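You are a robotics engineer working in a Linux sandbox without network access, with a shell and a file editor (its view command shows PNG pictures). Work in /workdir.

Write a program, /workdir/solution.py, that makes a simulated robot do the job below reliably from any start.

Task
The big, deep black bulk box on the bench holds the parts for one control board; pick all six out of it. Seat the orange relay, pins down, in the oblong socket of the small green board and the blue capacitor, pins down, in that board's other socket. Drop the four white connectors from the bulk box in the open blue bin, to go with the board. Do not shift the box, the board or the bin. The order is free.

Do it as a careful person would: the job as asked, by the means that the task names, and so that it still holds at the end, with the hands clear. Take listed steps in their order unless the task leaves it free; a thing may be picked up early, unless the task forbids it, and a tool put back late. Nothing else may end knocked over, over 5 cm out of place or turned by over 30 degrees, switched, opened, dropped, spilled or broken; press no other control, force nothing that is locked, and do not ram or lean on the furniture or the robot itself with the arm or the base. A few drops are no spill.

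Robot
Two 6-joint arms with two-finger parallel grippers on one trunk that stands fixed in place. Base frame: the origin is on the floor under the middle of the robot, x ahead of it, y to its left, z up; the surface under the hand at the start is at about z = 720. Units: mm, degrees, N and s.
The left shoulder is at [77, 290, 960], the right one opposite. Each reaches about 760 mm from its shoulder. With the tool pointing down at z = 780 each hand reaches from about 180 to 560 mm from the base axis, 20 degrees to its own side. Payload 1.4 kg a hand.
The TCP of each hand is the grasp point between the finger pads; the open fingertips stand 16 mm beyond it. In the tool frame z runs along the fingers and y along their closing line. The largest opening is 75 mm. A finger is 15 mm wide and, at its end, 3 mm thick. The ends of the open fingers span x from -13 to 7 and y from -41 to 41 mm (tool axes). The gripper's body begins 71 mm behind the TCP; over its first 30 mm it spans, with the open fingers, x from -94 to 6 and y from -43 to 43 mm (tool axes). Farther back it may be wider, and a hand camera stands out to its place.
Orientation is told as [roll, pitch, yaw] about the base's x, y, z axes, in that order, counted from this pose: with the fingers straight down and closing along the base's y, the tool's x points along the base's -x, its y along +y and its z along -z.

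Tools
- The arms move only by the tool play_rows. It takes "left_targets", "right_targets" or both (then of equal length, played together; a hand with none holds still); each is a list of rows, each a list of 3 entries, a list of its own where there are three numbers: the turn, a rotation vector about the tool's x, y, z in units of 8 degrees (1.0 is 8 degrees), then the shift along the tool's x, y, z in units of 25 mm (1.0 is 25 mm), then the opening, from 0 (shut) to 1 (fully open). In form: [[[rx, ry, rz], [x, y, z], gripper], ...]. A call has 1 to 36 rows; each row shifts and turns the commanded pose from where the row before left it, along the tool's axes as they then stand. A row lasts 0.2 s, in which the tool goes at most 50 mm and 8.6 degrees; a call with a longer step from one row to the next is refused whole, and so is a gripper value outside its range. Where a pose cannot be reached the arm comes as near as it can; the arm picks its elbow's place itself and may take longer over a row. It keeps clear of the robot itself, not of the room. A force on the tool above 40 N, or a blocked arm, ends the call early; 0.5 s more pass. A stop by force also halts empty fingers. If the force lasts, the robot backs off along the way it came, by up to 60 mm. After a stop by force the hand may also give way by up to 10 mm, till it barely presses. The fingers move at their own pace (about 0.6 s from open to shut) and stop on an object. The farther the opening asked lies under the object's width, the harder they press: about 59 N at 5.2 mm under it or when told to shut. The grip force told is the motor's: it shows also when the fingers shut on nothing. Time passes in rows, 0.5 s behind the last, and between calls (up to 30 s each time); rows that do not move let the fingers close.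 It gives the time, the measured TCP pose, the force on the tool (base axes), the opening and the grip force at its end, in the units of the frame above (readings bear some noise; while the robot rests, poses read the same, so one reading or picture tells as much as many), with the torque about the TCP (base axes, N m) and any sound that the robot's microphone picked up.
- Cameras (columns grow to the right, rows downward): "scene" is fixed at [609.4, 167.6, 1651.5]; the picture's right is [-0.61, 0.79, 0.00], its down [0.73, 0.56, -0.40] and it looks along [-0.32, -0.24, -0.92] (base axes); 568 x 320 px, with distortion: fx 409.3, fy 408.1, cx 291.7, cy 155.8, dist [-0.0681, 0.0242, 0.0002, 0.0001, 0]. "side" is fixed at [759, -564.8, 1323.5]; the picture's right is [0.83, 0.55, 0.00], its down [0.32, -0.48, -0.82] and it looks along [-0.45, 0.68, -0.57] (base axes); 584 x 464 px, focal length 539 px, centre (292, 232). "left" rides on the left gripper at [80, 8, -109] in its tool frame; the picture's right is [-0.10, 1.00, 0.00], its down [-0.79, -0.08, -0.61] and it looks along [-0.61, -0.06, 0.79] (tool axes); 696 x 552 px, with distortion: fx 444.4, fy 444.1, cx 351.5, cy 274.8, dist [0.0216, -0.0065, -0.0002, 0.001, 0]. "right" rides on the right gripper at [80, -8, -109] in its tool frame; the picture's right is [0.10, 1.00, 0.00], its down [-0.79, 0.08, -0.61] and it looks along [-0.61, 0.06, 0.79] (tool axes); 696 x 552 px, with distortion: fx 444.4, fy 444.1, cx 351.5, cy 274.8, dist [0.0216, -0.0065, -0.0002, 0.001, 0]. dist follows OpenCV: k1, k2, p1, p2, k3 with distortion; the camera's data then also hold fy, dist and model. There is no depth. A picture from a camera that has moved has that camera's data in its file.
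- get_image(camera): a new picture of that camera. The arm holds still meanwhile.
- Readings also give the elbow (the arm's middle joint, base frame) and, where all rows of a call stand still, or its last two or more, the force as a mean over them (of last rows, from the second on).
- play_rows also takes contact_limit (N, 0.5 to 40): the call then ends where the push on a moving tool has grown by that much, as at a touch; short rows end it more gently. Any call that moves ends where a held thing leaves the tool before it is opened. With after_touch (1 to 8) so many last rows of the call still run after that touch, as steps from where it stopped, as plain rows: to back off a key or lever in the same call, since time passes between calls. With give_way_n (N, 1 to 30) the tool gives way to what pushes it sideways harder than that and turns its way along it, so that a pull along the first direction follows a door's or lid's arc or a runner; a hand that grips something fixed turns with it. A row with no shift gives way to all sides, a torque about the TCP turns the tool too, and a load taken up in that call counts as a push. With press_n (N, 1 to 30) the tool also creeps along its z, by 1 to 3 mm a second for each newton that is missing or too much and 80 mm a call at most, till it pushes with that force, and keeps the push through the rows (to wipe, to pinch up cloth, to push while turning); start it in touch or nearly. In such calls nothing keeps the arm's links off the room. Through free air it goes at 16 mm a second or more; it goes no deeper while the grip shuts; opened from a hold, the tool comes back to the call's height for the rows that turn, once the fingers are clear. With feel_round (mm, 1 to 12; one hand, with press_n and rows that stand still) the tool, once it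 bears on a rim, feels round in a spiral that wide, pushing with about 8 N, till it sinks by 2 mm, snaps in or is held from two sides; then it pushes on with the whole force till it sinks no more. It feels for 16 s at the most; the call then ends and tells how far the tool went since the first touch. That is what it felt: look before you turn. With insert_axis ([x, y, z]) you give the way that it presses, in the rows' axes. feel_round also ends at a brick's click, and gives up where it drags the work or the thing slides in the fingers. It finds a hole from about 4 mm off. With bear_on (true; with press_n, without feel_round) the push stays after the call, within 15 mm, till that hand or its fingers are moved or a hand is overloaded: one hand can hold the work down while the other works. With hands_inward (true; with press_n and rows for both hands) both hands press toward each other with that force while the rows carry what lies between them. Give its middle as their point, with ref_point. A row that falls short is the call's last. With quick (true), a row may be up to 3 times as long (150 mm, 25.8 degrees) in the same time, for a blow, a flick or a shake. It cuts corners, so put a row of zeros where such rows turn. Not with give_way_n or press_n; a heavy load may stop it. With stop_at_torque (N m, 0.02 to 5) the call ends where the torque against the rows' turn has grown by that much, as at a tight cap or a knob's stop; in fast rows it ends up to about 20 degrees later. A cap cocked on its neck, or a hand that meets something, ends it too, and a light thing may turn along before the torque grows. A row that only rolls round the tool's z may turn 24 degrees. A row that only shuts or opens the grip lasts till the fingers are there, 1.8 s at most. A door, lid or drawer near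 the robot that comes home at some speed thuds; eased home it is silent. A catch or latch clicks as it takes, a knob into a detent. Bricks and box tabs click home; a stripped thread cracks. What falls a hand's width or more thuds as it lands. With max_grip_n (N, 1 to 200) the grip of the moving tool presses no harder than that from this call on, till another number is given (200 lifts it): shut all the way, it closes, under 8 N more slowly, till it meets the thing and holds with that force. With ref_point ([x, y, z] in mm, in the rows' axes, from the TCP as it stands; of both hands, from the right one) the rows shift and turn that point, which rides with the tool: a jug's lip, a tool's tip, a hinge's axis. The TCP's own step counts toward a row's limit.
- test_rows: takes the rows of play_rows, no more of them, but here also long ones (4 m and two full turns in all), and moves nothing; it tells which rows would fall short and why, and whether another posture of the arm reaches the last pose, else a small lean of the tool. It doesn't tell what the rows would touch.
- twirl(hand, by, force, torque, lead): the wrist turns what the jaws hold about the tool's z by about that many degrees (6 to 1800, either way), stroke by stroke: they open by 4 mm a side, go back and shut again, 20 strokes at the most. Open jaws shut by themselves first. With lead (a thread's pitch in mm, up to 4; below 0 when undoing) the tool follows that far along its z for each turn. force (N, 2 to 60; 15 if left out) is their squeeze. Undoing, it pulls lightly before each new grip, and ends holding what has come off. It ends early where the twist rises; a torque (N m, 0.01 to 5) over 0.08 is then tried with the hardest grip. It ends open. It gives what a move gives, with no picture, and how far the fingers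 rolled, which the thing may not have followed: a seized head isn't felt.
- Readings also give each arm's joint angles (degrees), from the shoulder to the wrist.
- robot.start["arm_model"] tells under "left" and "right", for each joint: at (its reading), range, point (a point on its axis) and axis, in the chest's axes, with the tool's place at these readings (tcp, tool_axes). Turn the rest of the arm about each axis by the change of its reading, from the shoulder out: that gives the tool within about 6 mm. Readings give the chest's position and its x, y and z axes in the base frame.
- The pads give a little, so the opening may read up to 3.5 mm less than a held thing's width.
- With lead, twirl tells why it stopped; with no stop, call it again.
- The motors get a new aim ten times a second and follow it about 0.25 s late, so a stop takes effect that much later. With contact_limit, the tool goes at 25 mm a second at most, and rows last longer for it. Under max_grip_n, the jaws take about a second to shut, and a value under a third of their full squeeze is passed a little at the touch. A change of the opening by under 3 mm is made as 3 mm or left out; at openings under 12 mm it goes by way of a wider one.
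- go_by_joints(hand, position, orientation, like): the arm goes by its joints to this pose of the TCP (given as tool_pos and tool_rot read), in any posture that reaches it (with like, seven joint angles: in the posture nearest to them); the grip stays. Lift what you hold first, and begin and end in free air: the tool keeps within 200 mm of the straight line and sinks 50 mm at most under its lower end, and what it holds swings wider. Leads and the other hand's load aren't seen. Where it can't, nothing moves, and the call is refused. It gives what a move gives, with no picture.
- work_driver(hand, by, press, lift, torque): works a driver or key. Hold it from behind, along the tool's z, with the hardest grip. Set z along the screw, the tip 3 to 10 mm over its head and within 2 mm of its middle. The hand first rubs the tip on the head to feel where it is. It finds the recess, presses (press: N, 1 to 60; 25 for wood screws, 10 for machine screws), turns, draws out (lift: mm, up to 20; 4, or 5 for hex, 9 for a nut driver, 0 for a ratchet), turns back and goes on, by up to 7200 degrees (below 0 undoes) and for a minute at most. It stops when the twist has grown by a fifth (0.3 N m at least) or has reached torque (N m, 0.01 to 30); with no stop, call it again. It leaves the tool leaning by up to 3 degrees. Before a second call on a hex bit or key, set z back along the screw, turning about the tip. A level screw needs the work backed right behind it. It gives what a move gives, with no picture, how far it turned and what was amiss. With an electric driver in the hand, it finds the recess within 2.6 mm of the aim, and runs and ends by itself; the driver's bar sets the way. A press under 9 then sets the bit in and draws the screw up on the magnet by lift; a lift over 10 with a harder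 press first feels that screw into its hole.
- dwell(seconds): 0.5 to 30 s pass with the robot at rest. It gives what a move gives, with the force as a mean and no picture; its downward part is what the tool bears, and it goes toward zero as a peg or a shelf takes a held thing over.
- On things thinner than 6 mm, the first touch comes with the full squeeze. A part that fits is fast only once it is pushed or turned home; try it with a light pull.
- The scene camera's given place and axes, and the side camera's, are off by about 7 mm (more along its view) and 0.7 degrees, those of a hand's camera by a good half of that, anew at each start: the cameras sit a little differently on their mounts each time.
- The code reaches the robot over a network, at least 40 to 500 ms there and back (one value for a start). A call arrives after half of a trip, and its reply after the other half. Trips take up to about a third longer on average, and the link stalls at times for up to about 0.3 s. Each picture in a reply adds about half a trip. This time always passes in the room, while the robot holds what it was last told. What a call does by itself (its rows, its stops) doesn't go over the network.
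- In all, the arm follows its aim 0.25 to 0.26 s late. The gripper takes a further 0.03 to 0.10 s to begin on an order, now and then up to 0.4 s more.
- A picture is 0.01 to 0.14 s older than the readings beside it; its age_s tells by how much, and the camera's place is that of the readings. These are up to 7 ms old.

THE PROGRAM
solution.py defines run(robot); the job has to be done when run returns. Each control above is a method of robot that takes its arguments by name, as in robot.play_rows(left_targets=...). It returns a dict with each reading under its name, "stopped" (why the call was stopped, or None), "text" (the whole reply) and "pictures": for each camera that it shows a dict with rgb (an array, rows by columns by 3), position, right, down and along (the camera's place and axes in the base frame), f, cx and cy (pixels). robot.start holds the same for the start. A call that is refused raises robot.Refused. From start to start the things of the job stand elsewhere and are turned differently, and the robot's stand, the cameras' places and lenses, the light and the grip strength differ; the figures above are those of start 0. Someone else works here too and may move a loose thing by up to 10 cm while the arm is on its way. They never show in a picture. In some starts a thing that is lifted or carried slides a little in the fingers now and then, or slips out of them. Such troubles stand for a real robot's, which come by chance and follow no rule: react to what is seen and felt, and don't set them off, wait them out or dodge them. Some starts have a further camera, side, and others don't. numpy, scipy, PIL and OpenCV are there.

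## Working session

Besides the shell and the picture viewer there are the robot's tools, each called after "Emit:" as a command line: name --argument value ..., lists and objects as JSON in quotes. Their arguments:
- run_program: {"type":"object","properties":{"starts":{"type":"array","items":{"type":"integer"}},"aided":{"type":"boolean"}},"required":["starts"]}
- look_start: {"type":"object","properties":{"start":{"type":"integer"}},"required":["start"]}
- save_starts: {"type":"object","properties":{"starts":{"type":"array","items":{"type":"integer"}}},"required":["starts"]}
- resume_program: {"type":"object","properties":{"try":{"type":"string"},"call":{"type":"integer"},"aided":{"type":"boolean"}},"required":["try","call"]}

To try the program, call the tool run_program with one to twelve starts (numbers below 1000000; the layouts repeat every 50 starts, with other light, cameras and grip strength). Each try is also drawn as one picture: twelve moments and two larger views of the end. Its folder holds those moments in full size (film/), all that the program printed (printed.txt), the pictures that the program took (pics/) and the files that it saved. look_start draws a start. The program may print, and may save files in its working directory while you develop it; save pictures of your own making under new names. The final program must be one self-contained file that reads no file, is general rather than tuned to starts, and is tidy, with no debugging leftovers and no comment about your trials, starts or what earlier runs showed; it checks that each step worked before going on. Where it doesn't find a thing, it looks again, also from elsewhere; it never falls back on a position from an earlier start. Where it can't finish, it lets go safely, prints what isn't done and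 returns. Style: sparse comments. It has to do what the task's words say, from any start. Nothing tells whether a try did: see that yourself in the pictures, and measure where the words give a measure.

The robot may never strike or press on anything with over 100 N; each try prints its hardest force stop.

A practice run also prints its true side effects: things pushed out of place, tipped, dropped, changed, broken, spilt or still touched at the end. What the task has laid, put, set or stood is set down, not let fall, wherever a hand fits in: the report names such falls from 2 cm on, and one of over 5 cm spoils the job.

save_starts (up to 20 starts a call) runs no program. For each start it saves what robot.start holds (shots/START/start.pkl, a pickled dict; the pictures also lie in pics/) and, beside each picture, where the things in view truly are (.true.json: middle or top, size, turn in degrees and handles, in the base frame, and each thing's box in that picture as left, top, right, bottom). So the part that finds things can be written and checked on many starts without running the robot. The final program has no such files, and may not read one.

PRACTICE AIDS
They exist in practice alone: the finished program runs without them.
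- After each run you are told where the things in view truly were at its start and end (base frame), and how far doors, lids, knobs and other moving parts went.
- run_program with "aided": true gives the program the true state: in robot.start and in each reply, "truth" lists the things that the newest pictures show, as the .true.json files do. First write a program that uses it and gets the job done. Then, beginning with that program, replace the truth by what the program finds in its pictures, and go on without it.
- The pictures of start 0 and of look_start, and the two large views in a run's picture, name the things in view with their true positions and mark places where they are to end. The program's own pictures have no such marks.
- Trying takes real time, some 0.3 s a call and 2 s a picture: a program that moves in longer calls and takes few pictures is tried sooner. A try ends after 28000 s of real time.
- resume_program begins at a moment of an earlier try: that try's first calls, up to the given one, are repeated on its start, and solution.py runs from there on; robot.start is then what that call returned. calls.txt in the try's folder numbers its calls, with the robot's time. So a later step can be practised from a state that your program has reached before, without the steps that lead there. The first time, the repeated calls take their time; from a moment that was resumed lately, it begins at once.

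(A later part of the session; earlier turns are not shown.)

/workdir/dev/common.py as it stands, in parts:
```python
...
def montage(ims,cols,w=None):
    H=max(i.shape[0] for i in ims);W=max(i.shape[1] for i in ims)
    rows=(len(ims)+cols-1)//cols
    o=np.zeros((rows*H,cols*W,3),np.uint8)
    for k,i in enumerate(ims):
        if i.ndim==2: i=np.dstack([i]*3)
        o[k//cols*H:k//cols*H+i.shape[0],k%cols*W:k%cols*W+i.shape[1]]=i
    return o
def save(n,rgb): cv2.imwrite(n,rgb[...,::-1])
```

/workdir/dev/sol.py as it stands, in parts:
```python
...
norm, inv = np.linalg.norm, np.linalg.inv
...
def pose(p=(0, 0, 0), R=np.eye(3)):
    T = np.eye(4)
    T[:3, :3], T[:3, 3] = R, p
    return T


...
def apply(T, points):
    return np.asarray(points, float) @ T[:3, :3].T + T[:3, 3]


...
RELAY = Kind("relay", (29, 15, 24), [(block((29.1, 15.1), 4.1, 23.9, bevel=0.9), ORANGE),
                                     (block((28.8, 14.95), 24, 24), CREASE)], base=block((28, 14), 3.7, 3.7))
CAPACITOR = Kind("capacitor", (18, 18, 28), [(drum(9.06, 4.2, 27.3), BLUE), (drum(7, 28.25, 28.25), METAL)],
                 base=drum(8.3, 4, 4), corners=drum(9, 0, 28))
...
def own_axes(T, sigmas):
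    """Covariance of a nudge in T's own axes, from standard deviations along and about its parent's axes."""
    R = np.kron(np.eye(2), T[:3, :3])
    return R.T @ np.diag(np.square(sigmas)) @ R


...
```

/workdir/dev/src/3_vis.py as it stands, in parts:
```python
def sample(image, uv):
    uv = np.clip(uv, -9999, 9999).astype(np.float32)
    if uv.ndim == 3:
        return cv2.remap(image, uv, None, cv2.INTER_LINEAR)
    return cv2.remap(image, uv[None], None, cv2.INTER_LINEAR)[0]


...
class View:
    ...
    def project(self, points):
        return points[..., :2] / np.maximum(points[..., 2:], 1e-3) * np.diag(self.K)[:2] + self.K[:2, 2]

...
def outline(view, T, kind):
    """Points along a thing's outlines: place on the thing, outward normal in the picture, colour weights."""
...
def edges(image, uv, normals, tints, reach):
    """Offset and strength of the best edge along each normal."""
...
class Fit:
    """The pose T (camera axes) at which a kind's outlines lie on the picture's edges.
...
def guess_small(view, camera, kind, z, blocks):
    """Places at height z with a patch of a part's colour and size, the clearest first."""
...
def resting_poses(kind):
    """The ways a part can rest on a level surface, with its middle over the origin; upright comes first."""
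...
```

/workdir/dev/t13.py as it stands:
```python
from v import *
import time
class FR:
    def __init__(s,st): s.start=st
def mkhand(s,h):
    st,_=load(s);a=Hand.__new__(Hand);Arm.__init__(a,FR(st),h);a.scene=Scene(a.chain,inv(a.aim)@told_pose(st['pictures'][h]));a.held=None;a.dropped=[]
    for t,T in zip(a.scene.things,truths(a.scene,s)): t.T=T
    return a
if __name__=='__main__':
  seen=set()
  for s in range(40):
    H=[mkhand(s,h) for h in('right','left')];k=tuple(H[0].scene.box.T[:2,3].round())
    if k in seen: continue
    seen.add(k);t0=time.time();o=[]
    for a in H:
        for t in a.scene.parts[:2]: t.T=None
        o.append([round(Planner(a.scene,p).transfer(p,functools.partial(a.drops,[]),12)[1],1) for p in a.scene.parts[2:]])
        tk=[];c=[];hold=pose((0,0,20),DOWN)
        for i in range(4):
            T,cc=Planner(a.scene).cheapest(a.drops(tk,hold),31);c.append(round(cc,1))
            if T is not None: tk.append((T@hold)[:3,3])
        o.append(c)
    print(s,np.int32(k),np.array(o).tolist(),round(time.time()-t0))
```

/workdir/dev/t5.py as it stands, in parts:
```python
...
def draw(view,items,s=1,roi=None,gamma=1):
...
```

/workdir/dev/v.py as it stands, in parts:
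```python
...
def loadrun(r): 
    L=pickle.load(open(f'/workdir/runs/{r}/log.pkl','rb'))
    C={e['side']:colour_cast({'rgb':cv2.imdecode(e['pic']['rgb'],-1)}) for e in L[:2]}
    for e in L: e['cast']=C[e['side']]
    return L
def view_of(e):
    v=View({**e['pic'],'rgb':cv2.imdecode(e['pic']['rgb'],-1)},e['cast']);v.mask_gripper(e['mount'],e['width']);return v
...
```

```bash
cd /workdir/dev; cat src/6_arm.py src/7_plan.py src/9_job.py
```

```text
class Setback(Exception):
    """A step did not work out."""


class Missing(Setback):
    """A search from all viewpoints was in vain."""


class Arm:
    """Moves one arm along paths of joint readings, making up for the joints' friction and droop."""

    FRICTION = np.array([0.25, 0.75, 0.65, 0.5, 0.35, 0.28])
    REST = np.array([-10.0, 13, 94, 73, 90, 0])

    def __init__(self, robot, side):
        self.robot, self.side, start = robot, side, robot.start
        self.chain = Chain(start["arm_model"][side], np.array(start["chest position"], float))
        self.read(start)
        self.goal, self.aim, self.opening = self.q, self.chain.forward(self.q), OPEN
        self.lead, self.droop = np.zeros(6), np.zeros(6)

    def read(self, reply):
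        position, angles, self.width = (reply[f"{self.side}_{key}"] for key in ("tool_pos", "tool_rot", "gripper_width"))
        self.q = self.chain.inverse(pose(position, Rotation.from_euler("xyz", angles, degrees=True).as_matrix() @ DOWN))

    def rows_to(self, T):
        rows = []
        while True:
            step = nudge_of(inv(self.aim) @ T)
            parts = np.ceil(max(norm(step[:3]) / 48, norm(step[3:]) / 8.2, 1))
            rows.append([(step[3:] / parts / 8).tolist(), (step[:3] / parts / 25).tolist(), self.opening / OPEN])
            self.aim = self.aim @ nudge(step / parts)
            if parts == 1:
                return rows

    def play(self, path, learn=0.7):
        """Follow the path; learn is the share of the last stop's error that is taken as droop on the way."""
        rows, correction = [], learn * (self.goal - self.q) / len(path)
        for q in path:
            self.lead = np.clip(self.lead + 5 * (q - self.goal), -self.FRICTION, self.FRICTION)
            self.goal, self.droop = q, self.droop + correction
            rows += self.rows_to(self.chain.forward(q + self.droop + self.lead))
        rows += self.rows_to(self.aim)
        for first in range(0, len(rows), 36):
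            reply = self.robot.play_rows(**{f"{self.side}_targets": rows[first:first + 36]})
            self.read(reply)
            if reply["stopped"]:
                self.goal, self.aim, self.lead, self.droop = self.q, self.chain.forward(self.q), 0 * self.q, 0 * self.q
                raise Setback(reply["stopped"])

    def grip(self, opening):
        self.opening = float(min(opening, OPEN))
        self.play([self.goal] * 3, learn=0)


def eased(count):
    return (1 - np.cos(np.linspace(0, np.pi, int(count) + 1)[1:, None])) / 2


@functools.lru_cache
def gripper_points(opening):
    """Points along the gripper's edges, and the room to keep around each."""
    finger = [[(x, y + opening / 2, z) for x, y in ((a, 0), (a, thick), (b, thick), (b, 0))]
              for z, a, b, thick in [*FINGER_SECTIONS[:3], (-27, -87, 6, 14), (-55, -87, 6, 25)]]
    body = [[(-94, -y, z), (-94, y, z), (6, y, z), (6, -y, z)] for z, y in ((-71, 45), (-100, 60), (-190, 45))]
    camera = [[(x, -y, -122 - z), (x, y, -122 - z), (x, y, z - 122), (x, -y, z - 122)]
              for x, y, z in ((6, 15, 8), (76, 15, 8), (76, 28, 20), (116, 28, 20))]
    lines = []
    for rings in (np.array(finger), np.array(finger) * [1, -1, 1], np.array(body), np.array(camera)):
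        pairs = np.concatenate([np.stack([rings, np.roll(rings, 1, axis=1)], 2), np.stack([rings[1:], rings[:-1]], 2)])
        lines += [np.linspace(a, b, int(norm(a - b) / (6 + norm(a + b) / 20)) + 2) for a, b in pairs.reshape(-1, 2, 3)]
    points = np.unique(np.concatenate(lines).round(1), axis=0)
    return points, np.minimum(1 + 0.08 * norm(points - PINCH, axis=1), 8)


def tip_height(tool):
    return apply(tool, block((12, 20), TIP, TIP))[:, 2].min()


def grasps(kind, T):
    """The ways to pinch a resting part: a cost, the tool's pose, and the part's width between the pads."""
    if kind is not CAPACITOR:
        sides = [(s * T[:3, i], kind.size[i]) for i in (0, 1) for s in (-1, 1) if abs(T[2, i]) < 0.7]
    elif abs(T[2, 2]) < 0.7:
        sides = [(s * np.cross(Z, T[:3, 2]), kind.size[0]) for s in (-1, 1)]
    else:
        sides = [(turn(Z * yaw) @ X, kind.size[0]) for yaw in range(0, 360, 15)]
    heights = apply(T, kind.corners)[:, 2]
    for (across, width), lean, roll in itertools.product(sides, (0, 8, 16, 24, 34, 42, -10, -22), (0, -12, 12, -24, 24)):
        R = turn(Z * angle_about(Z, Y, across)) @ turn(X * roll) @ turn(-Y * lean) @ DOWN
        tool = pose(apply(T, kind.middle), R) @ pose(-PINCH)
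        yield abs(roll) / 3, raised(tool, max(heights.max() - 12.5, heights.min() + 4) - tip_height(tool)), width


def squared(kind, hold):
    """A part's pose in tool axes once the fingers have drawn it to their middle and square to their pads."""
    across = hold[1, :3] * (1, 1, 0) if kind is CAPACITOR else hold[1, :3].round()
    hold = turned(np.degrees(np.cross(hold[:3, :3] @ across / norm(across), Y)), PINCH) @ hold
    return pose(-Y * apply(hold, kind.middle)) @ hold


class Planner:
    """Weighs tool poses by reach, room and sight. The tool goes to and from each straight from above."""

    def __init__(self, scene, but=None, care=1.0):
        self.scene, self.care = scene, care
        solids = [solid((2000, 2000), 0, scene.bench), solid((200, 900), 0, 905, (30, 0))]  # the bench, the robot's trunk
        if scene.board.T is not None:  # furniture may stand beyond the board's end of the bench
            edge = apply(scene.board.T, BOARD.corners)[:, 1].min() - 30
            solids.append(solid((2000, 400), 0, scene.bench + 85, (0, min(edge, -280) - 200)))
        if scene.bin.T is not None:  # tall things may stand at the back of the bench
            solids.append(solid((400, 2000), 0, scene.bench + 160, (scene.bin.middle[0] + 240, 0)))
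        self.into, self.half = map(np.array, zip(*[(pose(-middle), half) for middle, half in solids], *scene.blocks(but)))

    def room(self, points):
        local = points @ self.into[:, :3, :3].transpose(0, 2, 1) + self.into[:, None, :3, 3]
        return norm((abs(local) - self.half[:, None]).clip(0), axis=2).min(axis=0)

    def strain(self, tool, bend=37):
        """A cost that grows towards the joints' limits and a stretched elbow."""
        q = self.scene.joints(tool, 1)
        spare = np.r_[q - self.scene.chain.range[:, 0] - 4, self.scene.chain.range[:, 1] - q - 4, q[2] - bend]
        return np.exp(-spare / 5).sum() if spare.min() > 0 else np.inf

    def above(self, tool):
        return raised(tool, max(self.scene.bench + CARRY - tool[2, 3], 0))

    def spare_room(self, tool, opening):
        points, margins = gripper_points(opening)
        return (self.room(apply(tool, points)) - self.care * margins).min()

    def cost(self, tool, opening):
        cost = self.strain(tool) + 10 * (1 + tool[2, 2])
        if cost == np.inf:
            return cost
        room = self.spare_room(tool, opening)
        if room < 0:
            return np.inf
        return cost + np.exp(-room / 3) + self.strain(self.above(tool), 27)

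    def hidden(self, tool, point):
        """Whether something stands between the camera and a point, given in tool axes."""
        ray = np.linspace(self.scene.mount[:3, 3], point, 60)
        return self.room(apply(tool, ray[norm(ray - point, axis=1) > 35])).min() < 5

    def cheapest(self, options, opening, limit=np.inf):
        """The best of the tool poses, each given with a cost of its own, and its whole cost."""
        best = None
        for extra, tool in sorted(options, key=lambda o: o[0] + 10 * o[1][2, 2]):
            if extra + 10 * (1 + tool[2, 2]) >= limit - 0.2:
                break
            cost = extra + self.cost(tool, opening)
            if cost < limit:
                best, limit = tool, cost
        return best, np.inf if best is None else limit

    def transfer(self, part, releases, limit=np.inf):
        """The best grasp of a part, in its own axes, for one of the releases that suit that hold."""
        best, T, costs = None, part.T, []
        for cost, tool, width in grasps(part.kind, T):
            cost += 2 * sum(norm(nudge_of(inv(tool) @ miss)) < 20 for miss in part.misses)
            cost += self.cost(tool, width + GAP) if cost < limit else 0
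            if cost < limit:
                costs.append((cost + 3 * self.hidden(tool, PINCH), tool, width))
        for cost, tool, width in sorted(costs, key=lambda c: c[0]):
            if cost < limit:
                cost += self.cheapest(releases(squared(part.kind, inv(tool) @ T)), width + GAP, limit - cost)[1]
                if cost < limit:
                    best, limit = (inv(T) @ tool, width), cost
        return best, np.inf if best is None else limit


class Job:
    """The right hand places the parts; either hand first moves those that it cannot take as they rest."""

    UPRIGHT, LYING = (0, -12, 12, -23, 23), (-90, 90, -112, 112, -132, 132)

    def __init__(self, robot):
        self.right, self.left = Hand(robot, "right"), Hand(robot, "left")
        self.active, self.seated, self.binned = self.right, set(), []

    def use(self, hand, kind=None):
        """Give the bench over to this hand, which is to look anew for a kind of part where the other one last had it."""
        if hand is not self.active:
            self.active.travel(Arm.REST)
            for part in hand.scene.loose(kind):
                part.T = None
            for part in hand.scene.parts:
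                if part.kind is kind:
                    part.hint = self.active.last_place
            self.active = hand
        hand.find(hand.scene.box)

    def fetch(self, kind, destination, releases, care, limit=np.inf):
        """Pick the part of this kind that is easiest to bring to one of the releases, if any is easy enough."""
        hand, best = self.active, None
        hand.find(destination)
        hand.find_part(kind)
        hand.find(hand.scene.box, destination)
        for part in hand.scene.loose(kind):
            plan, cost = Planner(hand.scene, part, care).transfer(part, releases, limit)
            if plan:
                best, limit = (part, *plan), cost
        print(hand.side, kind.name, f'cost {limit:.1f}' if best else 'no plan', *[f'up {t.T[2, 2]:.1f}' for t in hand.scene.loose(kind) if t.T[2, 2] < 0.99])
        if best:
            hand.pick(*best)
        return bool(best)

    def stands(self, kind, slants):
        return functools.partial(self.active.stands, kind, self.right.chain.point[0], slants)

    def restage(self, kind, care):
        """Stand a part where the right hand gets at it better, or else lay it where it can be stood up."""
        for hand, slants in ((self.left, self.UPRIGHT), (self.right, self.UPRIGHT),
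                             (self.right, self.LYING), (self.left, self.LYING)):
            self.use(hand, kind)
            if self.fetch(kind, hand.scene.box, self.stands(kind, slants), care):
                return hand.put_into(hand.scene.box, self.stands(kind, self.UPRIGHT + self.LYING))
        raise Setback(f"no hand gets at the {kind.name}")

    def seat(self, kind, care):
        hand = self.right
        if hand.seated(kind):
            self.seated.add(kind)
        elif self.fetch(kind, hand.scene.board, functools.partial(hand.seats, kind), care, 7 / care ** 2):
            hand.insert()
        else:
            self.restage(kind, care)

    def drop(self, care):
        hand = self.right
        drops = functools.partial(hand.drops, self.binned)
        if self.fetch(CONNECTOR, hand.scene.bin, drops, care, 11 / care ** 2):
            self.binned.append(hand.put_into(hand.scene.bin, drops))
        else:
            self.restage(CONNECTOR, care)

    def recover(self):
        """After a setback: get clear, and put back a part that is still held."""
        hand = self.active
        ways = (lambda: hand.put_into(hand.scene.box, self.stands(hand.held.kind, self.UPRIGHT + self.LYING)),
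                hand.undo_pick, hand.let_go)
        hand.withdraw()
        for put_back in ways:
            if hand.held:
                with contextlib.suppress(Setback):
                    put_back()
                hand.withdraw()

    def to_do(self, kind):
        return 4 - len(self.binned) if kind is CONNECTOR else int(kind not in self.seated)

    def work_on(self, kind):
        attempts = 0
        while self.to_do(kind) and attempts < 9:
            before, care = self.to_do(kind), 0.89 ** attempts
            try:
                self.use(self.right, kind)
                self.drop(care) if kind is CONNECTOR else self.seat(kind, care)
            except Setback as setback:
                print("Setback:", setback)
                self.recover()
                if isinstance(setback, Missing) and self.active is self.right:
                    return
            attempts = attempts + 1 if self.to_do(kind) == before else 0

    def order(self):
        """The socket nearer to the box comes first, for a load near the bench's edge may rock the board."""
        scene = self.right.scene
        self.right.find(scene.board)
        return sorted(SOCKETS, key=lambda kind: -(scene.board.T @ SOCKETS[kind])[1, 3])

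    def review(self):
        """Look over the work again, and take back what is seen not to hold."""
        hand, scene = self.right, self.right.scene
        self.use(hand)
        for thing in (scene.box, scene.bin):
            hand.find(thing)
            hand.spot_parts(hand.survey(thing.middle))
        hand.find(scene.bin)
        inside = [t.middle for t in scene.known() if t.kind is CONNECTOR and scene.bin.covers(t.middle)]
        self.binned = max(self.binned, inside, key=len)[:max(4 - len(scene.loose(CONNECTOR)), 0)]
        hand.find(scene.board)
        hand.spot_parts(hand.survey(scene.board.middle))
        for kind in list(self.seated):
            self.seated.remove(kind)
            if hand.seated(kind):
                self.seated.add(kind)
        print('review', len(scene.loose(CONNECTOR)), len(inside), len(self.seated))

    def work(self):
        kinds = RELAY, CAPACITOR, CONNECTOR
        for _ in range(3):
            with contextlib.suppress(Setback):
                self.use(self.right)
                for kind in self.order():
                    self.work_on(kind)
            self.work_on(CONNECTOR)
            with contextlib.suppress(Setback):
                self.review()
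            if not any(map(self.to_do, kinds)):
                break
        with contextlib.suppress(Setback):
            self.active.travel(Arm.REST)
        for kind in filter(self.to_do, kinds):
            print(f"Not done: {self.to_do(kind)} {kind.name} is not in place.")


def run(robot):
    Job(robot).work()
```

```bash
cd /workdir/dev; cat src/8_hand.py; cat dbg.py slip.py crop.py rp.py build.sh lg.sh v.py
```

```text
class Hand(Arm):
    """An arm with its camera: finds, picks and places parts. hold is the held part's pose in tool axes."""

    def __init__(self, robot, side):
        super().__init__(robot, side)
        self.held = self.hold = self.gripped = self.picked_at = self.last_place = None
        self.looked_from, self.swing = self.q, 0
        first = robot.start["pictures"][side]
        self.told_mount, self.cast = inv(self.aim) @ told_pose(first), colour_cast(first)
        self.play(self.q + eased(10) * (self.REST - self.q))
        self.scene = Scene(self.chain, find_mount([View(p, self.cast) for p in (first, self.picture())], self.told_mount))
        look = self.take_in(first)
        for thing in (self.scene.board, self.scene.box, self.scene.bin):
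            look.find_large(thing)
        self.scene.bin.forget()

    @property
    def tool(self):
        return self.scene.tool(self.q)

    def picture(self):
        return self.robot.get_image(camera=self.side)["pictures"][self.side]

    def look(self):
        look = self.take_in(self.picture())
        self.q = look.q
        return look

    def take_in(self, picture):
        view, q = View(picture, self.cast), self.chain.inverse(told_pose(picture) @ inv(self.told_mount))
        view.mask_gripper(self.scene.mount, self.width)
        travel, self.looked_from, shields = norm(q - self.looked_from), q, []
        if self.held:
            self.check_hold(view)
            shields = [(inv(self.hold @ pose(self.held.kind.middle)) @ self.scene.mount, self.held.kind.size / 2 + 0.7)]
        return Look(self.scene, view, q, travel, shields)

    def check_hold(self, view):
        """Notice a part that has left the fingers, and follow one that has slid in them."""
        kind, mount = self.held.kind, self.scene.mount
        if self.width < EMPTY:
            raise Setback(f"the {kind.name} slipped out")
        if kind is CONNECTOR:
            return
        level = turn(Y * angle_about(Y, self.gripped[:3, 2], Z)) @ self.gripped[:3, :3]
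        kept, slid = (Fit(view, kind, inv(mount) @ self.gripped, own_axes(level, sigmas), (reach, 12, 6, 4, 3, 2, 2))
                      for sigmas, reach in (((1, 0.15, 0.4, 0.3, 0.5, 0.3), 12), ((4, 0.3, 3, 1, 8, 1), 24)))
        if slid.quality > max(kept.quality + 0.12, 0.7):
            print('SLID', kept.quality, slid.quality, nudge_of(mount @ slid.T @ inv(self.gripped)))
            self.gripped = self.hold = mount @ slid.T
        elif kept.quality > 0.7:
            self.hold = mount @ kept.T

    def line(self, tool, pace=15, learn=0.7):
        start = self.scene.tool(self.goal)
        step = nudge_of(inv(start) @ tool)
        count = 4 + max(norm(step[:3]) / pace, norm(step[3:]) / 3)
        self.play([self.scene.joints(start @ nudge(s)) for s in step * eased(count)], learn)

    def rise(self):
        tool = self.scene.tool(self.goal)
        if tool[2, 3] < self.scene.bench + CARRY - 8:
            self.line(Planner(self.scene).above(tool))

    def travel(self, q):
        """Go to these joint angles by a way that stays over all things."""
        self.rise()
        planner = Planner(self.scene)
        path = self.goal + eased(4 + (abs(q - self.goal) / (4, 4, 5, 6, 6, 7)).max()) * (q - self.goal)
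        self.play([self.scene.joints(planner.above(self.scene.tool(p))) for p in path])

    def run_up(self, tool, learn=0.5):
        """Come to a pose with each joint's friction taken up the way that it turns in a descent."""
        q, high = self.scene.joints(tool), self.scene.joints(raised(tool, 8))
        back = high - 1.5 * self.FRICTION * np.sign(q - high + 0.1)
        self.play([*(self.goal + eased(2) * (back - self.goal)), back, *np.linspace(back, q, 5)[1:]], learn)

    def survey(self, point, swing=0, farthest=360):
        """Look at a point from high up, turned by swing about the upright through it."""
        planner, options = Planner(self.scene), []
        heading = turn(Z * (angle_about(Z, X, point - self.chain.point[0]) + swing))
        for lean, distance in itertools.product(range(-20, 50, 5), range(farthest, 270, -40)):
            sight = self.scene.mount[:3, 3] + distance * turn(-24 * Y) @ Z
            tool = planner.above(pose(point, heading @ turn(-Y * lean) @ DOWN) @ pose(-sight))
            options.append(((farthest - distance) / 35 + 5 * planner.hidden(tool, sight), tool))
        tool = planner.cheapest(options, OPEN)[0]
        if tool is not None:
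            self.rise()
            self.opening = self.opening if self.held else OPEN
            self.travel(self.scene.joints(tool))
        return self.look()

    def viewpoints(self, thing):
        """Where to look for a thing: at any hint of it, into the box, and all over the bench."""
        scene, base = self.scene, np.append(self.chain.point[0, :2], self.scene.bench)
        inside = [(0, 0, FLOOR), *block((190, 230), FLOOR, FLOOR)] if thing.kind.small and scene.box.T is not None else []
        places = [apply(scene.box.T, point) for point in inside]
        places += [base + turn(-Z * np.sign(base[1]) * angle) @ X * reach for reach in (330, 560) for angle in (45, 10)]
        for place in places:
            for swing in (0, 40, -40):
                hint, thing.hint = thing.hint, None
                if hint is not None:
                    yield hint, swing
            yield place, self.swing
        self.swing = wrap(self.swing + 40, 120)

    def find(self, *things):
        """Make sure that the board, the box or the bin is known."""
        for thing in things:
            viewpoints = self.viewpoints(thing)
            while thing.T is None:
                viewpoint = next(viewpoints, None)
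                if viewpoint is None:
                    raise Missing(f"the {thing.kind.name} is not to be found")
                self.survey(*viewpoint, 440 if thing.kind is BOX else 360).find_large(thing)

    def spot_parts(self, look, wanted=None):
        """Find missing parts in their sockets, the box and the bin; failing that, one of the wanted kind anywhere."""
        def missing():
            return [t for t in self.scene.parts if t.kind is kind and t.T is None and t is not self.held]

        for kind in (RELAY, CAPACITOR, CONNECTOR):
            if kind in SOCKETS and missing():
                look.find_seated(*missing())
            if missing():
                look.find_small(missing())
            if kind is wanted and missing() and not self.scene.loose(kind):
                look.find_small(missing()[:1], anywhere=True)

    def find_part(self, kind):
        """Make sure that a part of this kind is known, not counting connectors in the bin."""
        viewpoints = self.viewpoints(max(self.scene.parts, key=lambda t: (t.kind is kind, t.hint is not None)))
        while not self.scene.loose(kind):
            viewpoint = next(viewpoints, None)
            if viewpoint is None:
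                raise Missing(f"no {kind.name} is to be found")
            self.spot_parts(self.survey(*viewpoint), kind)
        self.last_place = self.scene.loose(kind)[0].middle

    def pick(self, part, grasp, width):
        planned = part.T
        part.misses.append(planned @ grasp)

        def target(height):
            self.spot_parts(self.look())
            if part.T is None or norm(nudge_of(inv(planned) @ part.T)) > 25:
                raise Setback(f"the {part.kind.name} is not where it was")
            if Planner(self.scene, part, 0.3).spare_room(part.T @ grasp, width + GAP) < 0:
                raise Setback(f"there is no room by the {part.kind.name}")
            return raised(part.T @ grasp, height)

        self.travel(self.scene.joints(Planner(self.scene).above(planned @ grasp)))
        self.opening = 50
        self.line(target(55))
        self.opening = width + GAP
        self.line(target(22))
        for attempt in range(4):
            hover = target(22)
            if attempt or norm((hover - self.tool)[:2, 3]) > 1.5:
                self.run_up(hover)
            self.line(part.T @ grasp, 6)
            miss = apply(self.tool, PINCH) - apply(target(0), PINCH)
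            if norm(miss[:2]) < 3 and abs(miss[2]) < 3:
                return self.close_on(part, width)
            self.line(raised(part.T @ grasp, 22))
        raise Setback(f"the fingers miss the {part.kind.name}")

    def close_on(self, part, width):
        self.grip(0)
        if not -5 < self.width - width < 2:
            part.forget()
            raise Setback(f"the fingers do not hold the {part.kind.name}")
        self.held, self.picked_at = part, self.tool
        self.gripped = self.hold = squared(part.kind, inv(self.tool) @ part.T)
        part.T, part.hint, part.misses = None, None, []
        self.line(raised(self.scene.tool(self.goal), 15), 6)
        self.look()

    def lose_hold(self):
        self.last_place = self.held.hint = np.append(apply(self.tool, PINCH)[:2], self.scene.bench)
        self.held = None

    def let_go(self):
        self.lose_hold()
        self.grip(self.width + GAP + 2)
        self.line(raised(self.scene.tool(self.goal), 30), 8, 0)
        self.spot_parts(self.look())

    def seats(self, kind, hold):
        socket = self.scene.board.T @ SOCKETS[kind]
        return [(0, socket @ pose(R=turn(Z * yaw)) @ inv(hold)) for yaw in range(0, 360, 180 if kind is RELAY else 20)]

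    def seated(self, kind):
        """Whether the part is seen to stand upright in its socket."""
        self.find(self.scene.board)
        self.find_part(kind)
        if self.scene.board.T is None:
            raise Setback("the board is not where it was")
        T = inv(self.scene.board.T @ SOCKETS[kind]) @ self.scene.loose(kind)[0].T
        aligned = kind is CAPACITOR or abs(T[1, 0]) < 0.15
        return aligned and T[2, 2] > 0.99 and norm(apply(T, kind.middle) - kind.middle) < 2.8

    def carry_over(self, thing, releases):
        """Bring the held part over its best release at a thing; gives its pose there in the thing's axes."""
        for care in (1, 1, 0.7, 0.4):
            self.find(thing)
            planner, planned = Planner(self.scene, care=care), thing.T
            tool = planner.cheapest(releases(self.hold), round(self.width) + GAP)[0]
            if tool is not None:
                place = inv(planned) @ tool @ self.hold
                self.travel(self.scene.joints(planner.above(tool)))
                self.look()
                if thing.T is not None and norm(nudge_of(inv(planned) @ thing.T)) < 10:
                    return place
        raise Setback(f"there is no way to the {thing.kind.name}")

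    def insert(self):
        part, board = self.held, self.scene.board
        seat = self.carry_over(board, functools.partial(self.seats, part.kind))

        def target(height):
            return raised(board.T @ aim @ inv(self.hold), height)

        def misfit():
            self.look()
            if not board.fresh:
                raise Setback("the board is not where it was")
            error = nudge_of(inv(board.T @ aim) @ self.tool @ self.hold)
            print('   misfit', error)
            return error

        # The camera is least sure of distances, so later tries vary along its line of sight.
        for offset in (0, 0, 0.7, -0.7, 1.4, -1.4):
            aim = seat @ pose(offset * np.cross(self.hold[1, :3], Z))
            self.line(target(35), 10, 0.7 * (self.tool[2, 3] > target(35)[2, 3]))
            misfit()
            self.line(target(RIM + 12))
            misfit()
            for attempt in range(14):
                self.run_up(target(RIM + 2), 0.7 if attempt == 1 else 0.35)
                allowed = (0.75 if part.kind is RELAY else 0.45) + 0.05 * attempt
                if norm((self.tool - target(0))[:2, 3]) < allowed + 0.3 and norm(misfit()[:2]) < allowed:
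                    break
            for height in (1.5, -2):
                self.line(target(height), 3, 0)
                error = misfit()
                if norm(error[:2]) > (2 if error[2] > RIM / 2 else 4):
                    break
                if error[2] < 1.6:
                    return self.let_go()
        raise Setback(f"the {part.kind.name} does not enter its socket")

    def drops(self, taken, hold):
        """Tool poses that hold a connector just over the bin's floor, away from the spots that are taken."""
        scene, base = self.scene, self.chain.point[0]
        spots = apply(scene.bin.T, [(x, y, FLOOR) for x in range(-68, 69, 17) for y in range(-38, 39, 19)])
        spots = [p for p in spots if all(norm((spot - p)[:2]) > 28 for spot in taken)]
        for spot in sorted(spots, key=lambda p: norm(p - base))[:20:2]:
            heading = turn(Z * angle_about(Z, X, spot - base))
            for lean, spin in itertools.product((0, 12, 24, 36, 48), (0, -45, 45, -90, 90)):
                tool = pose(spot, heading @ turn(-Y * lean) @ turn(Z * spin) @ DOWN) @ pose(-apply(hold, CONNECTOR.middle))
                lowest = min(tip_height(tool), apply(tool @ hold, CONNECTOR.corners)[:, 2].min())
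                for fall in (4, 14, 30):
                    release = raised(tool, spot[2] + fall - lowest)
                    camera = (release @ scene.mount)[:3, 3]
                    if camera[2] > scene.bench + BOX.size[2] + 30 or not scene.box.covers(camera, 30):
                        yield fall / 6, release

    def stands(self, kind, near, slants, hold):
        """Tool poses that set a part on a free spot of the box's floor, the nearer to a point the better.

        From a small slant the part rocks upright; from a large one it lies down, with room beyond its top end.
        """
        scene = self.scene
        spots = apply(scene.box.T, [(x, y, FLOOR) for x in range(-50, 51, 25) for y in range(-69, 70, 23)])
        spots = [p for p in spots if all(norm((t.middle - p)[:2]) > 36 for t in scene.known() if t.kind.small)]
        gripper, margins = gripper_points(OPEN / 2)
        for slant in slants:
            rest = pose(R=turn(slant * hold[1, :3])) @ pose(-kind.middle)
            rest = raised(rest, -apply(rest, kind.corners)[:, 2].min())
            if (apply(rest @ inv(hold), gripper)[:, 2] < margins / 2).any():
                continue
            for R, spot in itertools.product([turn(Z * yaw) for yaw in range(0, 360, 20)], spots):
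                if abs(slant) < 45 or R @ rest[:3, 2] * (1, 1, 0) @ (scene.box.middle - spot) > 45:
                    cost = abs(slant) / 6 + max(norm((spot - near)[:2]) - 430, 0) / 20
                    yield cost, pose(spot, R) @ rest @ inv(hold)

    def put_into(self, container, releases):
        """Lower the held part into the box or the bin and let it go; gives the spot."""
        place = self.carry_over(container, releases)
        place = container.T @ place
        for height in (25, 0):
            self.line(raised(place @ inv(self.hold), height), 8)
            self.look()
        if norm((self.tool @ self.hold - place)[:3, 3]) > 15:
            raise Setback(f"the hand does not get down into the {container.kind.name}")
        self.let_go()
        return place[:3, 3]

    def undo_pick(self):
        self.travel(self.scene.joints(Planner(self.scene).above(self.picked_at)))
        self.line(raised(self.picked_at, 2), 8)
        self.let_go()

    def withdraw(self):
        """After a setback: open the fingers unless they hold a part, and rise."""
        for _ in range(3):
            if self.held and self.width < EMPTY:
                self.lose_hold()
            with contextlib.suppress(Setback):
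                if not self.held and self.opening < 25:
                    self.grip(max(self.width + 10, 25))
                self.rise()
                return self.look()




# ---- development logging ----
import pickle as _pk, time as _tm, builtins as _b
np.set_printoptions(precision=1, suppress=True, sign=' ', floatmode='fixed', linewidth=220)
_LOG = open('log.txt', 'w'); _PICS = []; _D = []; _N = [0, 0.0]
def print(*a):
    _b.print(f'[{_N[0]} {_N[1]:.0f}s]', *a, file=_LOG, flush=True)
    if not str(a[0]).startswith(' '): _b.print(f'[{_N[0]}]', *a)
def _wrap(cls, name):
    def deco(f):
        old = getattr(cls, name); setattr(cls, name, lambda self, *a, **k: f(old, self, *a, **k))
    return deco
@_wrap(Look, 'fit')
def _(old, self, thing, reach=0):
    f = old(self, thing, reach)
    if f.seen > 0.2: _D.append(f"{thing.kind.name[:3]}{'*' if reach else ''}:{f.quality*100:.0f}/{f.seen*100:.0f}/{f.surprise:.0f}")
    return f
_LAST = [None]
def _flush():
    if _LAST[0]:
        h, lk, pic, w = _LAST[0]; _LAST[0] = None
        items = [(t.kind.name, inv(lk.camera) @ t.T, t.fresh) for t in h.scene.known()]
        if h.held: items.append((h.held.kind.name, inv(h.scene.mount) @ h.hold, True))
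        _PICS.append(dict(side=h.side, call=_N[0], pic={**pic, 'rgb': cv2.imencode('.png', np.asarray(pic['rgb']))[1]}, width=w, items=items, camera=lk.camera, mount=h.scene.mount, x=h.scene.x.copy(), P=h.scene.P.astype('f4'), held=bool(h.held)))
        print(f'   look#{len(_PICS)-1} {h.side[0]}', h.scene.tool(lk.q)[:3, 3], *_D); _D.clear()
@_wrap(Hand, 'take_in')
def _(old, self, picture):
    _flush(); h0 = self.hold
    lk = old(self, picture); _LAST[0] = (self, lk, picture, self.width)
    if self.held:
        f = Fit(lk.view, self.held.kind, inv(self.scene.mount) @ self.hold, np.eye(6) * 1e-6, (2,))
        _D.append(f'hold {f.quality*100:.0f}/{f.seen*100:.0f} w{self.width} {apply(self.hold, self.held.kind.middle)} d{np.r_[(self.hold-h0)[:3,3],turn_of(self.hold@inv(h0))]}')
    return lk
@_wrap(Arm, 'play')
def _(old, self, path, *a, **k):
    _flush(); old(self, path, *a, **k)
    print('      move', self.side[0], len(path), 'err', (self.chain.forward(self.q) - self.chain.forward(self.goal))[:3, 3], 'dq', (self.q - self.goal) * 10, 'droop', self.droop, 'F', _N[2])
class _R:
    def __init__(s, r): s.r = r; s.start = r.start; s.Refused = r.Refused
    def __getattr__(s, n):
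        def f(**k):
            o = getattr(s.r, n)(**k); _N[0] += 1; _N[1] = o.get('time', _N[1])
            if n == 'play_rows':
                _N[2:] = [o[('left' if 'left_targets' in k else 'right') + '_ft_force']]
                snd = [l for l in o['text'].splitlines() if 'sound' in l or 'thud' in l]
                if o['stopped'] or snd: print('REPLY', o['stopped'], snd)
            return o
        return f
_run = run
def run(robot):
    t = _tm.time()
    try: _run(_R(robot))
    finally:
        _flush(); _pk.dump(_PICS, open('log.pkl', 'wb')); print(f'real {_tm.time()-t:.0f} cpu {_tm.process_time():.0f} sim {_N[1]:.0f} pics {len(_PICS)}')


# ---- development: let parts fall, then look at them ----
def _work(self):
    h = self.right; rng = np.random.default_rng(int(abs(h.robot.start['right_tool_pos'][0]) * 10))
    self.use(h)
    for kind, dy in ((RELAY, 0), (CAPACITOR, 0)):
        for _ in range(3):
            try:
                self.fetch(kind, h.scene.box, self.stands(kind, (0,)), 1); break
            except Setback: h.withdraw()
        h.rise(); t = h.scene.tool(h.goal); p = Planner(h.scene)
        a = rng.choice([45, 60, 75])
        opts = [t @ pose(R=turn(Y * s * a)) for s in (-1, 1)] + [t @ pose(R=turn(X * s * a)) for s in (-1, 1)]
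        t = raised(min(opts, key=lambda o: p.strain(raised(o, 90), 20)), 90)
        h.travel(h.scene.joints(t)); h.lose_hold(); h.grip(75)
    for sw in (0, 40, -40):
        h.spot_parts(h.survey(apply(h.scene.box.T, (0, -30, 4)), sw))
    for part in h.scene.parts[:2]:
        if part.T is None: continue
        m = part.middle; p = Planner(h.scene)
        for yaw in (-60, 0, 60, 120):
            t = p.cheapest([(0, pose(m + Z * 60, turn(Z * yaw) @ turn(-Y * l) @ DOWN)) for l in (0, 15, 30)], 75)[0]
            if t is not None:
                h.travel(h.scene.joints(p.above(t))); h.line(t); h.spot_parts(h.look())
    h.rise()
Job.work = _work
# fresh find in each picture, crops round true places
from rec import *
TR={'018_start54':[(332,-36,738),(366,80,733)],'018_start63':[(462,-54,731),(309,0,733)],'018_start62':[(324,55,731),(408,62,733)],'018_start57':[(310,55,736),(370,55,738)]}
ims=[];Q=[]
old=Look.fit
def f(s,t,reach=0):
    o=old(s,t,reach);Q.append(o);return o
Look.fit=f
for r,ps in TR.items():
    L=loadrun(r)
    for j,(k,p) in enumerate(zip((RELAY,CAPACITOR),ps)):
        for i,e in list(enumerate(L))[::-1]:
            if e['call']<{'54':46,'63':46,'62':37,'57':14}[r[-2:]]: break
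            v=view_of(e);P=apply(inv(e['camera']),p);c=v.project(P)
            if not v.sees(P[None])[0]: continue
            h,_=hand_at(r,i);t=h.scene.parts[j];t.T=None;lk=Look(h.scene,v,h.q,0);Q.clear();t0=time.time();lk.find_small([t]);t0=time.time()-t0
            if t.T is not None: c=v.project(apply(inv(lk.camera),t.middle))
            rad=int(30*444/P[2])
            im=draw(v,[(k,inv(lk.camera)@t.T)] if t.T is not None else [],85/rad,(c,rad),.8);im=cv2.resize(im,(170,170))
            cv2.putText(im,f"{r[-2:]}#{i} "+(' '.join(f'{x:.1f}' for x in t.T[:3,2]) if t.T is not None else '-'),(2,11),0,.38,(255,255,0),1)
            cv2.putText(im,f"{t0:.1f}s "+' '.join(f'{q.quality*100:.0f}/{q.seen*100:.0f}' for q in Q[:2]),(2,165),0,.38,(255,255,0),1);ims.append(im)
save('/tmp/a.png',montage(ims,9))
# replay of logged pictures through the present perception
from rec import *
from multiprocessing import Pool
def go(a):
    run,_,n=a.partition(':');L=loadrun(run)[:int(n or 999)];s=int(run.split('start')[1])%50;H={};out=[];cv2.setNumThreads(1);t0=time.time()
    for i,e in enumerate(L):
        first=e['side'] not in H
        if first:
            h=H[e['side']]=mkhand(s,e['side']);h.scene.mount=e['mount'];h.looked_from=h.q
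            st,_=load(s);h.told_mount=inv(h.aim)@told_pose(st['pictures'][e['side']])
            for t in h.scene.things:t.T=None
        h=H[e['side']];sc=h.scene;h.cast=e['cast'];h.width=e['width']
        n,T,_=e['items'][-1] if e['items'] else ('',0,0)
        held=e.get('held',n in('relay','capacitor','connector') and e['width']<29 and norm((e['mount']@T)[:3,3])<45 and abs(apply(e['mount']@T,KN[n].middle)[1])<1)
        if held:
            if not h.held:
                h.held=min([t for t in sc.parts if t.kind.name==n],key=lambda t:100 if t.T is None else norm(t.middle-(e['camera']@T)[:3,3]));h.held.T=None
            h.hold=h.gripped=e['mount']@T
        else: h.held=None
        was=[t.T is not None for t in sc.things]
        lk=h.take_in({**e['pic'],'rgb':cv2.imdecode(e['pic']['rgb'],-1)});high=lk.camera[2,3]>960
        out+=[f"{i}-{t.kind.name[:3]}" for t,w in zip(sc.things,was) if w and t.T is None and t.kind is not CONNECTOR]
        was=[t.T is not None for t in sc.things]
        if high:
            for t in (sc.board,sc.box,sc.bin)[:2 if first else 3] if e['side']=='right' else (sc.box,):
                if t.T is None: lk.find_large(t)
        if not held:
            h.spot_parts(lk)
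            if high:
              for k in (RELAY,CAPACITOR,CONNECTOR):
                m=[t for t in sc.parts if t.kind is k and t.T is None]
                if m and sc.box.T is not None: lk.find_small(m[:1],True)
        for t,w in zip(sc.things,was):
            if not w and t.T is not None and not(t.kind is CONNECTOR and sc.contained(t.middle)): out.append(f"{i}{e['side'][0]}+{t.kind.name[:3]}"+(f"{t.middle.round().astype(int).tolist()}t{np.degrees(np.arccos(min(t.T[2,2],1))):.0f}".replace(' ','') if t.kind not in(BOX,BIN) else ''))
    sc=H['right'].scene
    return f"{run} {time.time()-t0:.0f}s "+' '.join(out)+f" END {[t.middle[:2].round().astype(int).tolist() for t in sc.known() if t.kind is CONNECTOR]}"
if __name__=='__main__':
    for o in Pool(2).imap(go,sys.argv[1:]): print(o,flush=True)
cd /workdir/dev; cat src/*.py > sol.py; cat sol.py $@ > ../solution.py
# lg.sh run from to [grep]
awk -v a=$2 -v b=$3 '{n=substr($1,2)+0; if(n>=a&&n<=b)print}' /workdir/runs/$1/log.txt | grep -E "${4:-.}" | sed 's/ droop \[[^]]*\]//; s/ dq \[[^]]*\]//' | tr -s ' ' | cut -c1-230
from t5 import *
KN={k.name:k for k in (RELAY,CAPACITOR,CONNECTOR,BOX,BIN,BOARD)}
def loadrun(r): 
    L=pickle.load(open(f'/workdir/runs/{r}/log.pkl','rb'))
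    C={e['side']:colour_cast({'rgb':cv2.imdecode(e['pic']['rgb'],-1)}) for e in L[:2]}
    for e in L: e['cast']=C[e['side']]
    return L
def view_of(e):
    v=View({**e['pic'],'rgb':cv2.imdecode(e['pic']['rgb'],-1)},e['cast']);v.mask_gripper(e['mount'],e['width']);return v
if __name__=='__main__':
    # v.py scale cols [crop] run:idx,idx ...
    sc,cols=float(sys.argv[1]),int(sys.argv[2]);ims=[];roi=None;plain=False
    for a in sys.argv[3:]:
        if a=='plain': plain=True;continue
        if ':' not in a: roi=int(a);continue
        r,ii=a.split(':');L=loadrun(r)
        for i in ii.split(','):
            e=L[int(i)];v=view_of(e)
            im=draw(v,[] if plain else [(KN[n],T) for n,T,f in e['items']],sc,roi and (v.project(apply(inv(e['mount']),(0,0,22))),roi),.8)
            cv2.putText(im,f"{r[-7:]}#{i}",(3,12),0,.45,(255,255,0),1);ims.append(im if roi else im[:int(len(im)*.85)])
    save('/tmp/a.png',montage(ims,cols))
```

```bash
cd /workdir/dev; cat rec.py t5.py | head -80; time OMP_NUM_THREADS=1 python3 crop.py
```

```text
from t13 import *
np.set_printoptions(precision=1, suppress=True, linewidth=200)
def hand_at(run,i):
    L=loadrun(run);e=L[i];s=int(run.split('start')[1])%50
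    h=mkhand(s,e['side']);sc=h.scene;sc.mount=e['mount'];sc.x[:20]=e['x'][:20];h.width=e['width'];h.hold=None
    if 'P' in e: sc.P=e['P'].astype(float)
    for t in sc.things: t.T=None
    for k,(n,T,f) in enumerate(e['items']):
        t=next(t for t in sc.things if t.kind.name==n and t.T is None)
        if k==len(e['items'])-1 and t.kind.small and norm((e['mount']@T)[:3,3])<45 and e['width']<30 and any(x[0] in('box','bin') for x in e['items']): h.held=t;h.hold=h.gripped=e['mount']@T
        else: t.T=e['camera']@T
    h.q=h.goal=sc.joints(e['camera']@inv(e['mount']))
    return h,e
from t4 import *
NM={'relay':'orange relay','capacitor':'blue capacitor','connector':'white connector','box':'black bulk box','bin':'blue parts bin','board':'green control board'}
def truths(sc,s):
    d,th=load(s);out=[];used=[]
    for t in sc.things:
        c=[x for x in th if x['name']==NM[t.kind.name] and x not in used]
        if not c: out.append(None);continue
        c=c[0];used.append(c)
        out.append(pose((*c['centre'][:2],c['foot_top_z'][0]),turn(Z*c['yaw'])))
    return out
def draw(view,items,s=1,roi=None,gamma=1):
    im=(255*(view.rgb.clip(0,255)/255)**gamma).astype(np.uint8)
    o=np.zeros(2)
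    if roi is not None:
        c,r=roi;o=np.round(c).astype(int)-r;im=cv2.warpAffine(im,np.float32([[1,0,-o[0]],[0,1,-o[1]]]),(2*r,2*r))
    im=cv2.resize(im,None,fx=s,fy=s,interpolation=cv2.INTER_CUBIC)
    for kind,T in items:
        P,_,_=outline(view,T,kind)
        if len(P):
          for u in (view.project(apply(T,P))-o+.5)*s-.5:
            if abs(u).max()<1e4: cv2.circle(im,tuple(np.round(u).astype(int)),int(s>1.9),(255,0,0),-1)
    return im
if __name__=='__main__':
  out={}
  for s in (1,9,18):
    st,L=pickle.load(open(f'../runs/007_start{s}/log.pkl','rb'));L=[(h,75,st['pictures'][h]) for h in('right','left')]+L[:-1]
    arms={h:mk(st,h,[l[2] for l in L if l[0]==h][:3]) for h in('left','right')}
    sc=Scene();TT=truths(sc,s)
    of=Look.follow
    def fol(self,t):
        if t.kind in(BOX,BIN): return
        f=self.fit(t);DBG.append((t,'follow',f))
        if f.seen>.6 and f.quality>self.GOOD[t.kind] and f.surprise<40: self.accept(t,f)
    Look.follow=fol
    for t,T in zip(sc.things,TT): sc.put(t,T,.4,.05); sc.P[t.slot[5],t.slot[5]]=4
    sc.P[6,6]=.01
    # bootstrap
    for i in (0,3,4,31,30):
        h,w,p=L[i];Look.follow=lambda a,b:0
        lk=look(sc,arms[h],p,w);Look.follow=fol
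        g=guess_large(lk.view,lk.camera,BOARD,720)
        f=Fit(lk.view,BOARD,inv(lk.camera)@g,np.diag([20,20,20,5,5,5.])**2,(6,3,2,2))
        if f.quality>.7:
            f.moved=nudge_of(inv(inv(lk.camera)@sc.board.T)@f.T);f.info/=30;lk.accept(sc.board,f)
    for rep in range(2):
      rec=[]
      for i,(h,w,p) in list(enumerate(L))[::2*rep-1]:
        lk=look(sc,arms[h],p,w)
        rec.append((h,arms[h].q,lk.view,lk.camera,[(k,inv(lk.camera)@t.T,lk.blocks(t)) for k,t in enumerate(sc.things) if t.fresh]))
        d=dbg()
        if s==int(sys.argv[1]) and rep: print(i,h[0],d)
    print(sc.x[6:33],*[t.T[:3,3]-T[:3,3] for t,T in zip(sc.things,TT)])
    out[s]=(arms,sc,rec)
  pickle.dump(out,open('/tmp/t5.pkl','wb'))
  arms,sc,rec=out[9]
  save('/tmp/a.png',montage([draw(rec[i][2],[(t.kind,inv(rec[i][3])@t.T) for t in (sc.box,sc.bin)],1,gamma=.6) for i in (0,1,9,30)],2))
real	0m14.686s
user	0m14.014s
sys	0m0.503s
```

View /tmp/a.png

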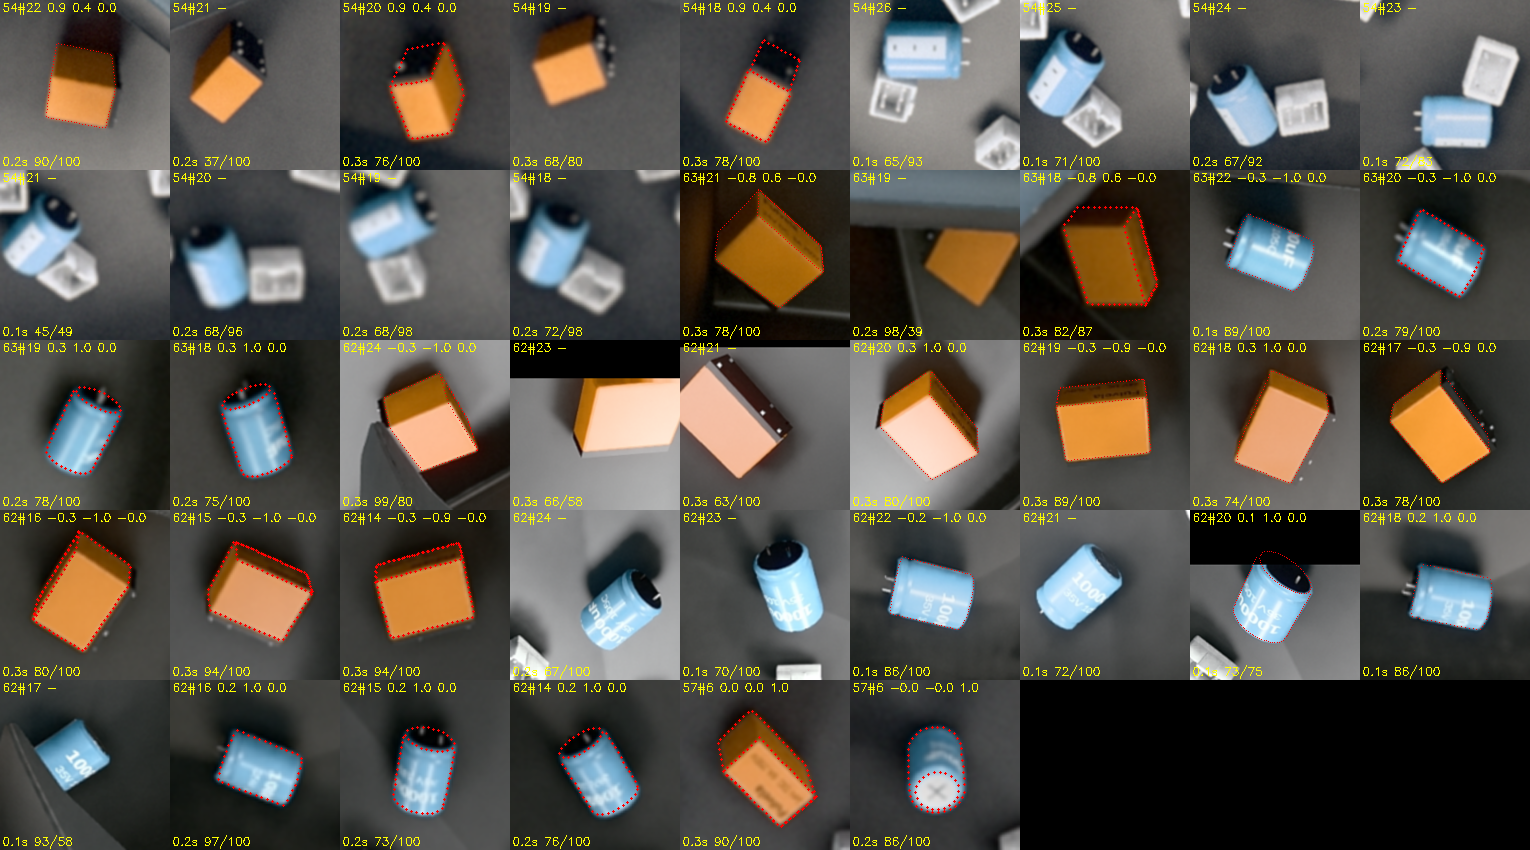

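```bash
cd /workdir/dev; cat > crop2.py <<'E'
from rec import *
TR={'018_start54':[((332,-36,738),(.9,.4),2),((366,80,733),(.8,.6),1)],'018_start63':[((462,-54,731),(.8,-.6),1),((309,0,733),(.3,1),1)],'018_start62':[((324,55,731),(.3,1),1),((408,62,733),(.2,1),1)]}
ims=[]
for r,j,ii in (('018_start54',1,(25,24,26)),('018_start62',1,(24,23,21)),('018_start63',1,(19,22)),('018_start54',0,(20,18)),('018_start62',0,(20,19,18,17,21))):
  L=loadrun(r);k=(RELAY,CAPACITOR)[j];p,d,rank=TR[r][j]
  for i in ii:
    e=L[i];v=view_of(e);cam=e['camera']
    pl=guess_small(v,cam,k,p[2],[]);pl=min(pl,key=lambda q:norm(q-p))
    best=None
    for rest in list(resting_poses(k))[rank]:
        if rest[:2,2]@d<.7: continue
        T=pose((*pl[:2],e['x'][19]+4))@rest
        f=Fit(v,k,inv(cam)@T,own_axes(T,[15,15,3,1,1,10]),(12,6,3,2,2))
        if best is None or f.merit>best.merit:best=f
    f=best;P=apply(f.T,k.middle);c=v.project(P);rad=int(25*444/P[2]);s=150/rad
    im=draw(v,[],s,(c,rad),.6);o=np.round(c).astype(int)-rad
    pts,n,t=outline(v,f.T,k);uv=v.project(apply(f.T,pts));off,st=edges(v.rgb,uv,n,t,2)
    for u,a,b in zip(uv,off,st):
        cv2.circle(im,tuple(np.round((u-o+.5)*s-.5).astype(int)),1,(255,0,0) if b<4 else (255,255,0) if abs(a)>1 else (0,255,0),-1)
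    im=cv2.resize(im,(300,300));facing=-f.T[:3,2]@f.T[:3,3]/norm(f.T[:3,3])
    face=k.base*(.6,.6,1)+Z*(k.size[2]-4)*(facing>0);col=np.median(sample(v.rgb,v.project(apply(f.T,face))),axis=0)
    cv2.putText(im,f"{r[-2:]}#{i} q{f.quality:.2f} f{facing:.2f} {col.round()}",(2,12),0,.42,(255,255,0),1);ims.append(im)
save('/tmp/a.png',montage(ims,5))
E
OMP_NUM_THREADS=1 python3 crop2.py
```

```text
(no output)
```

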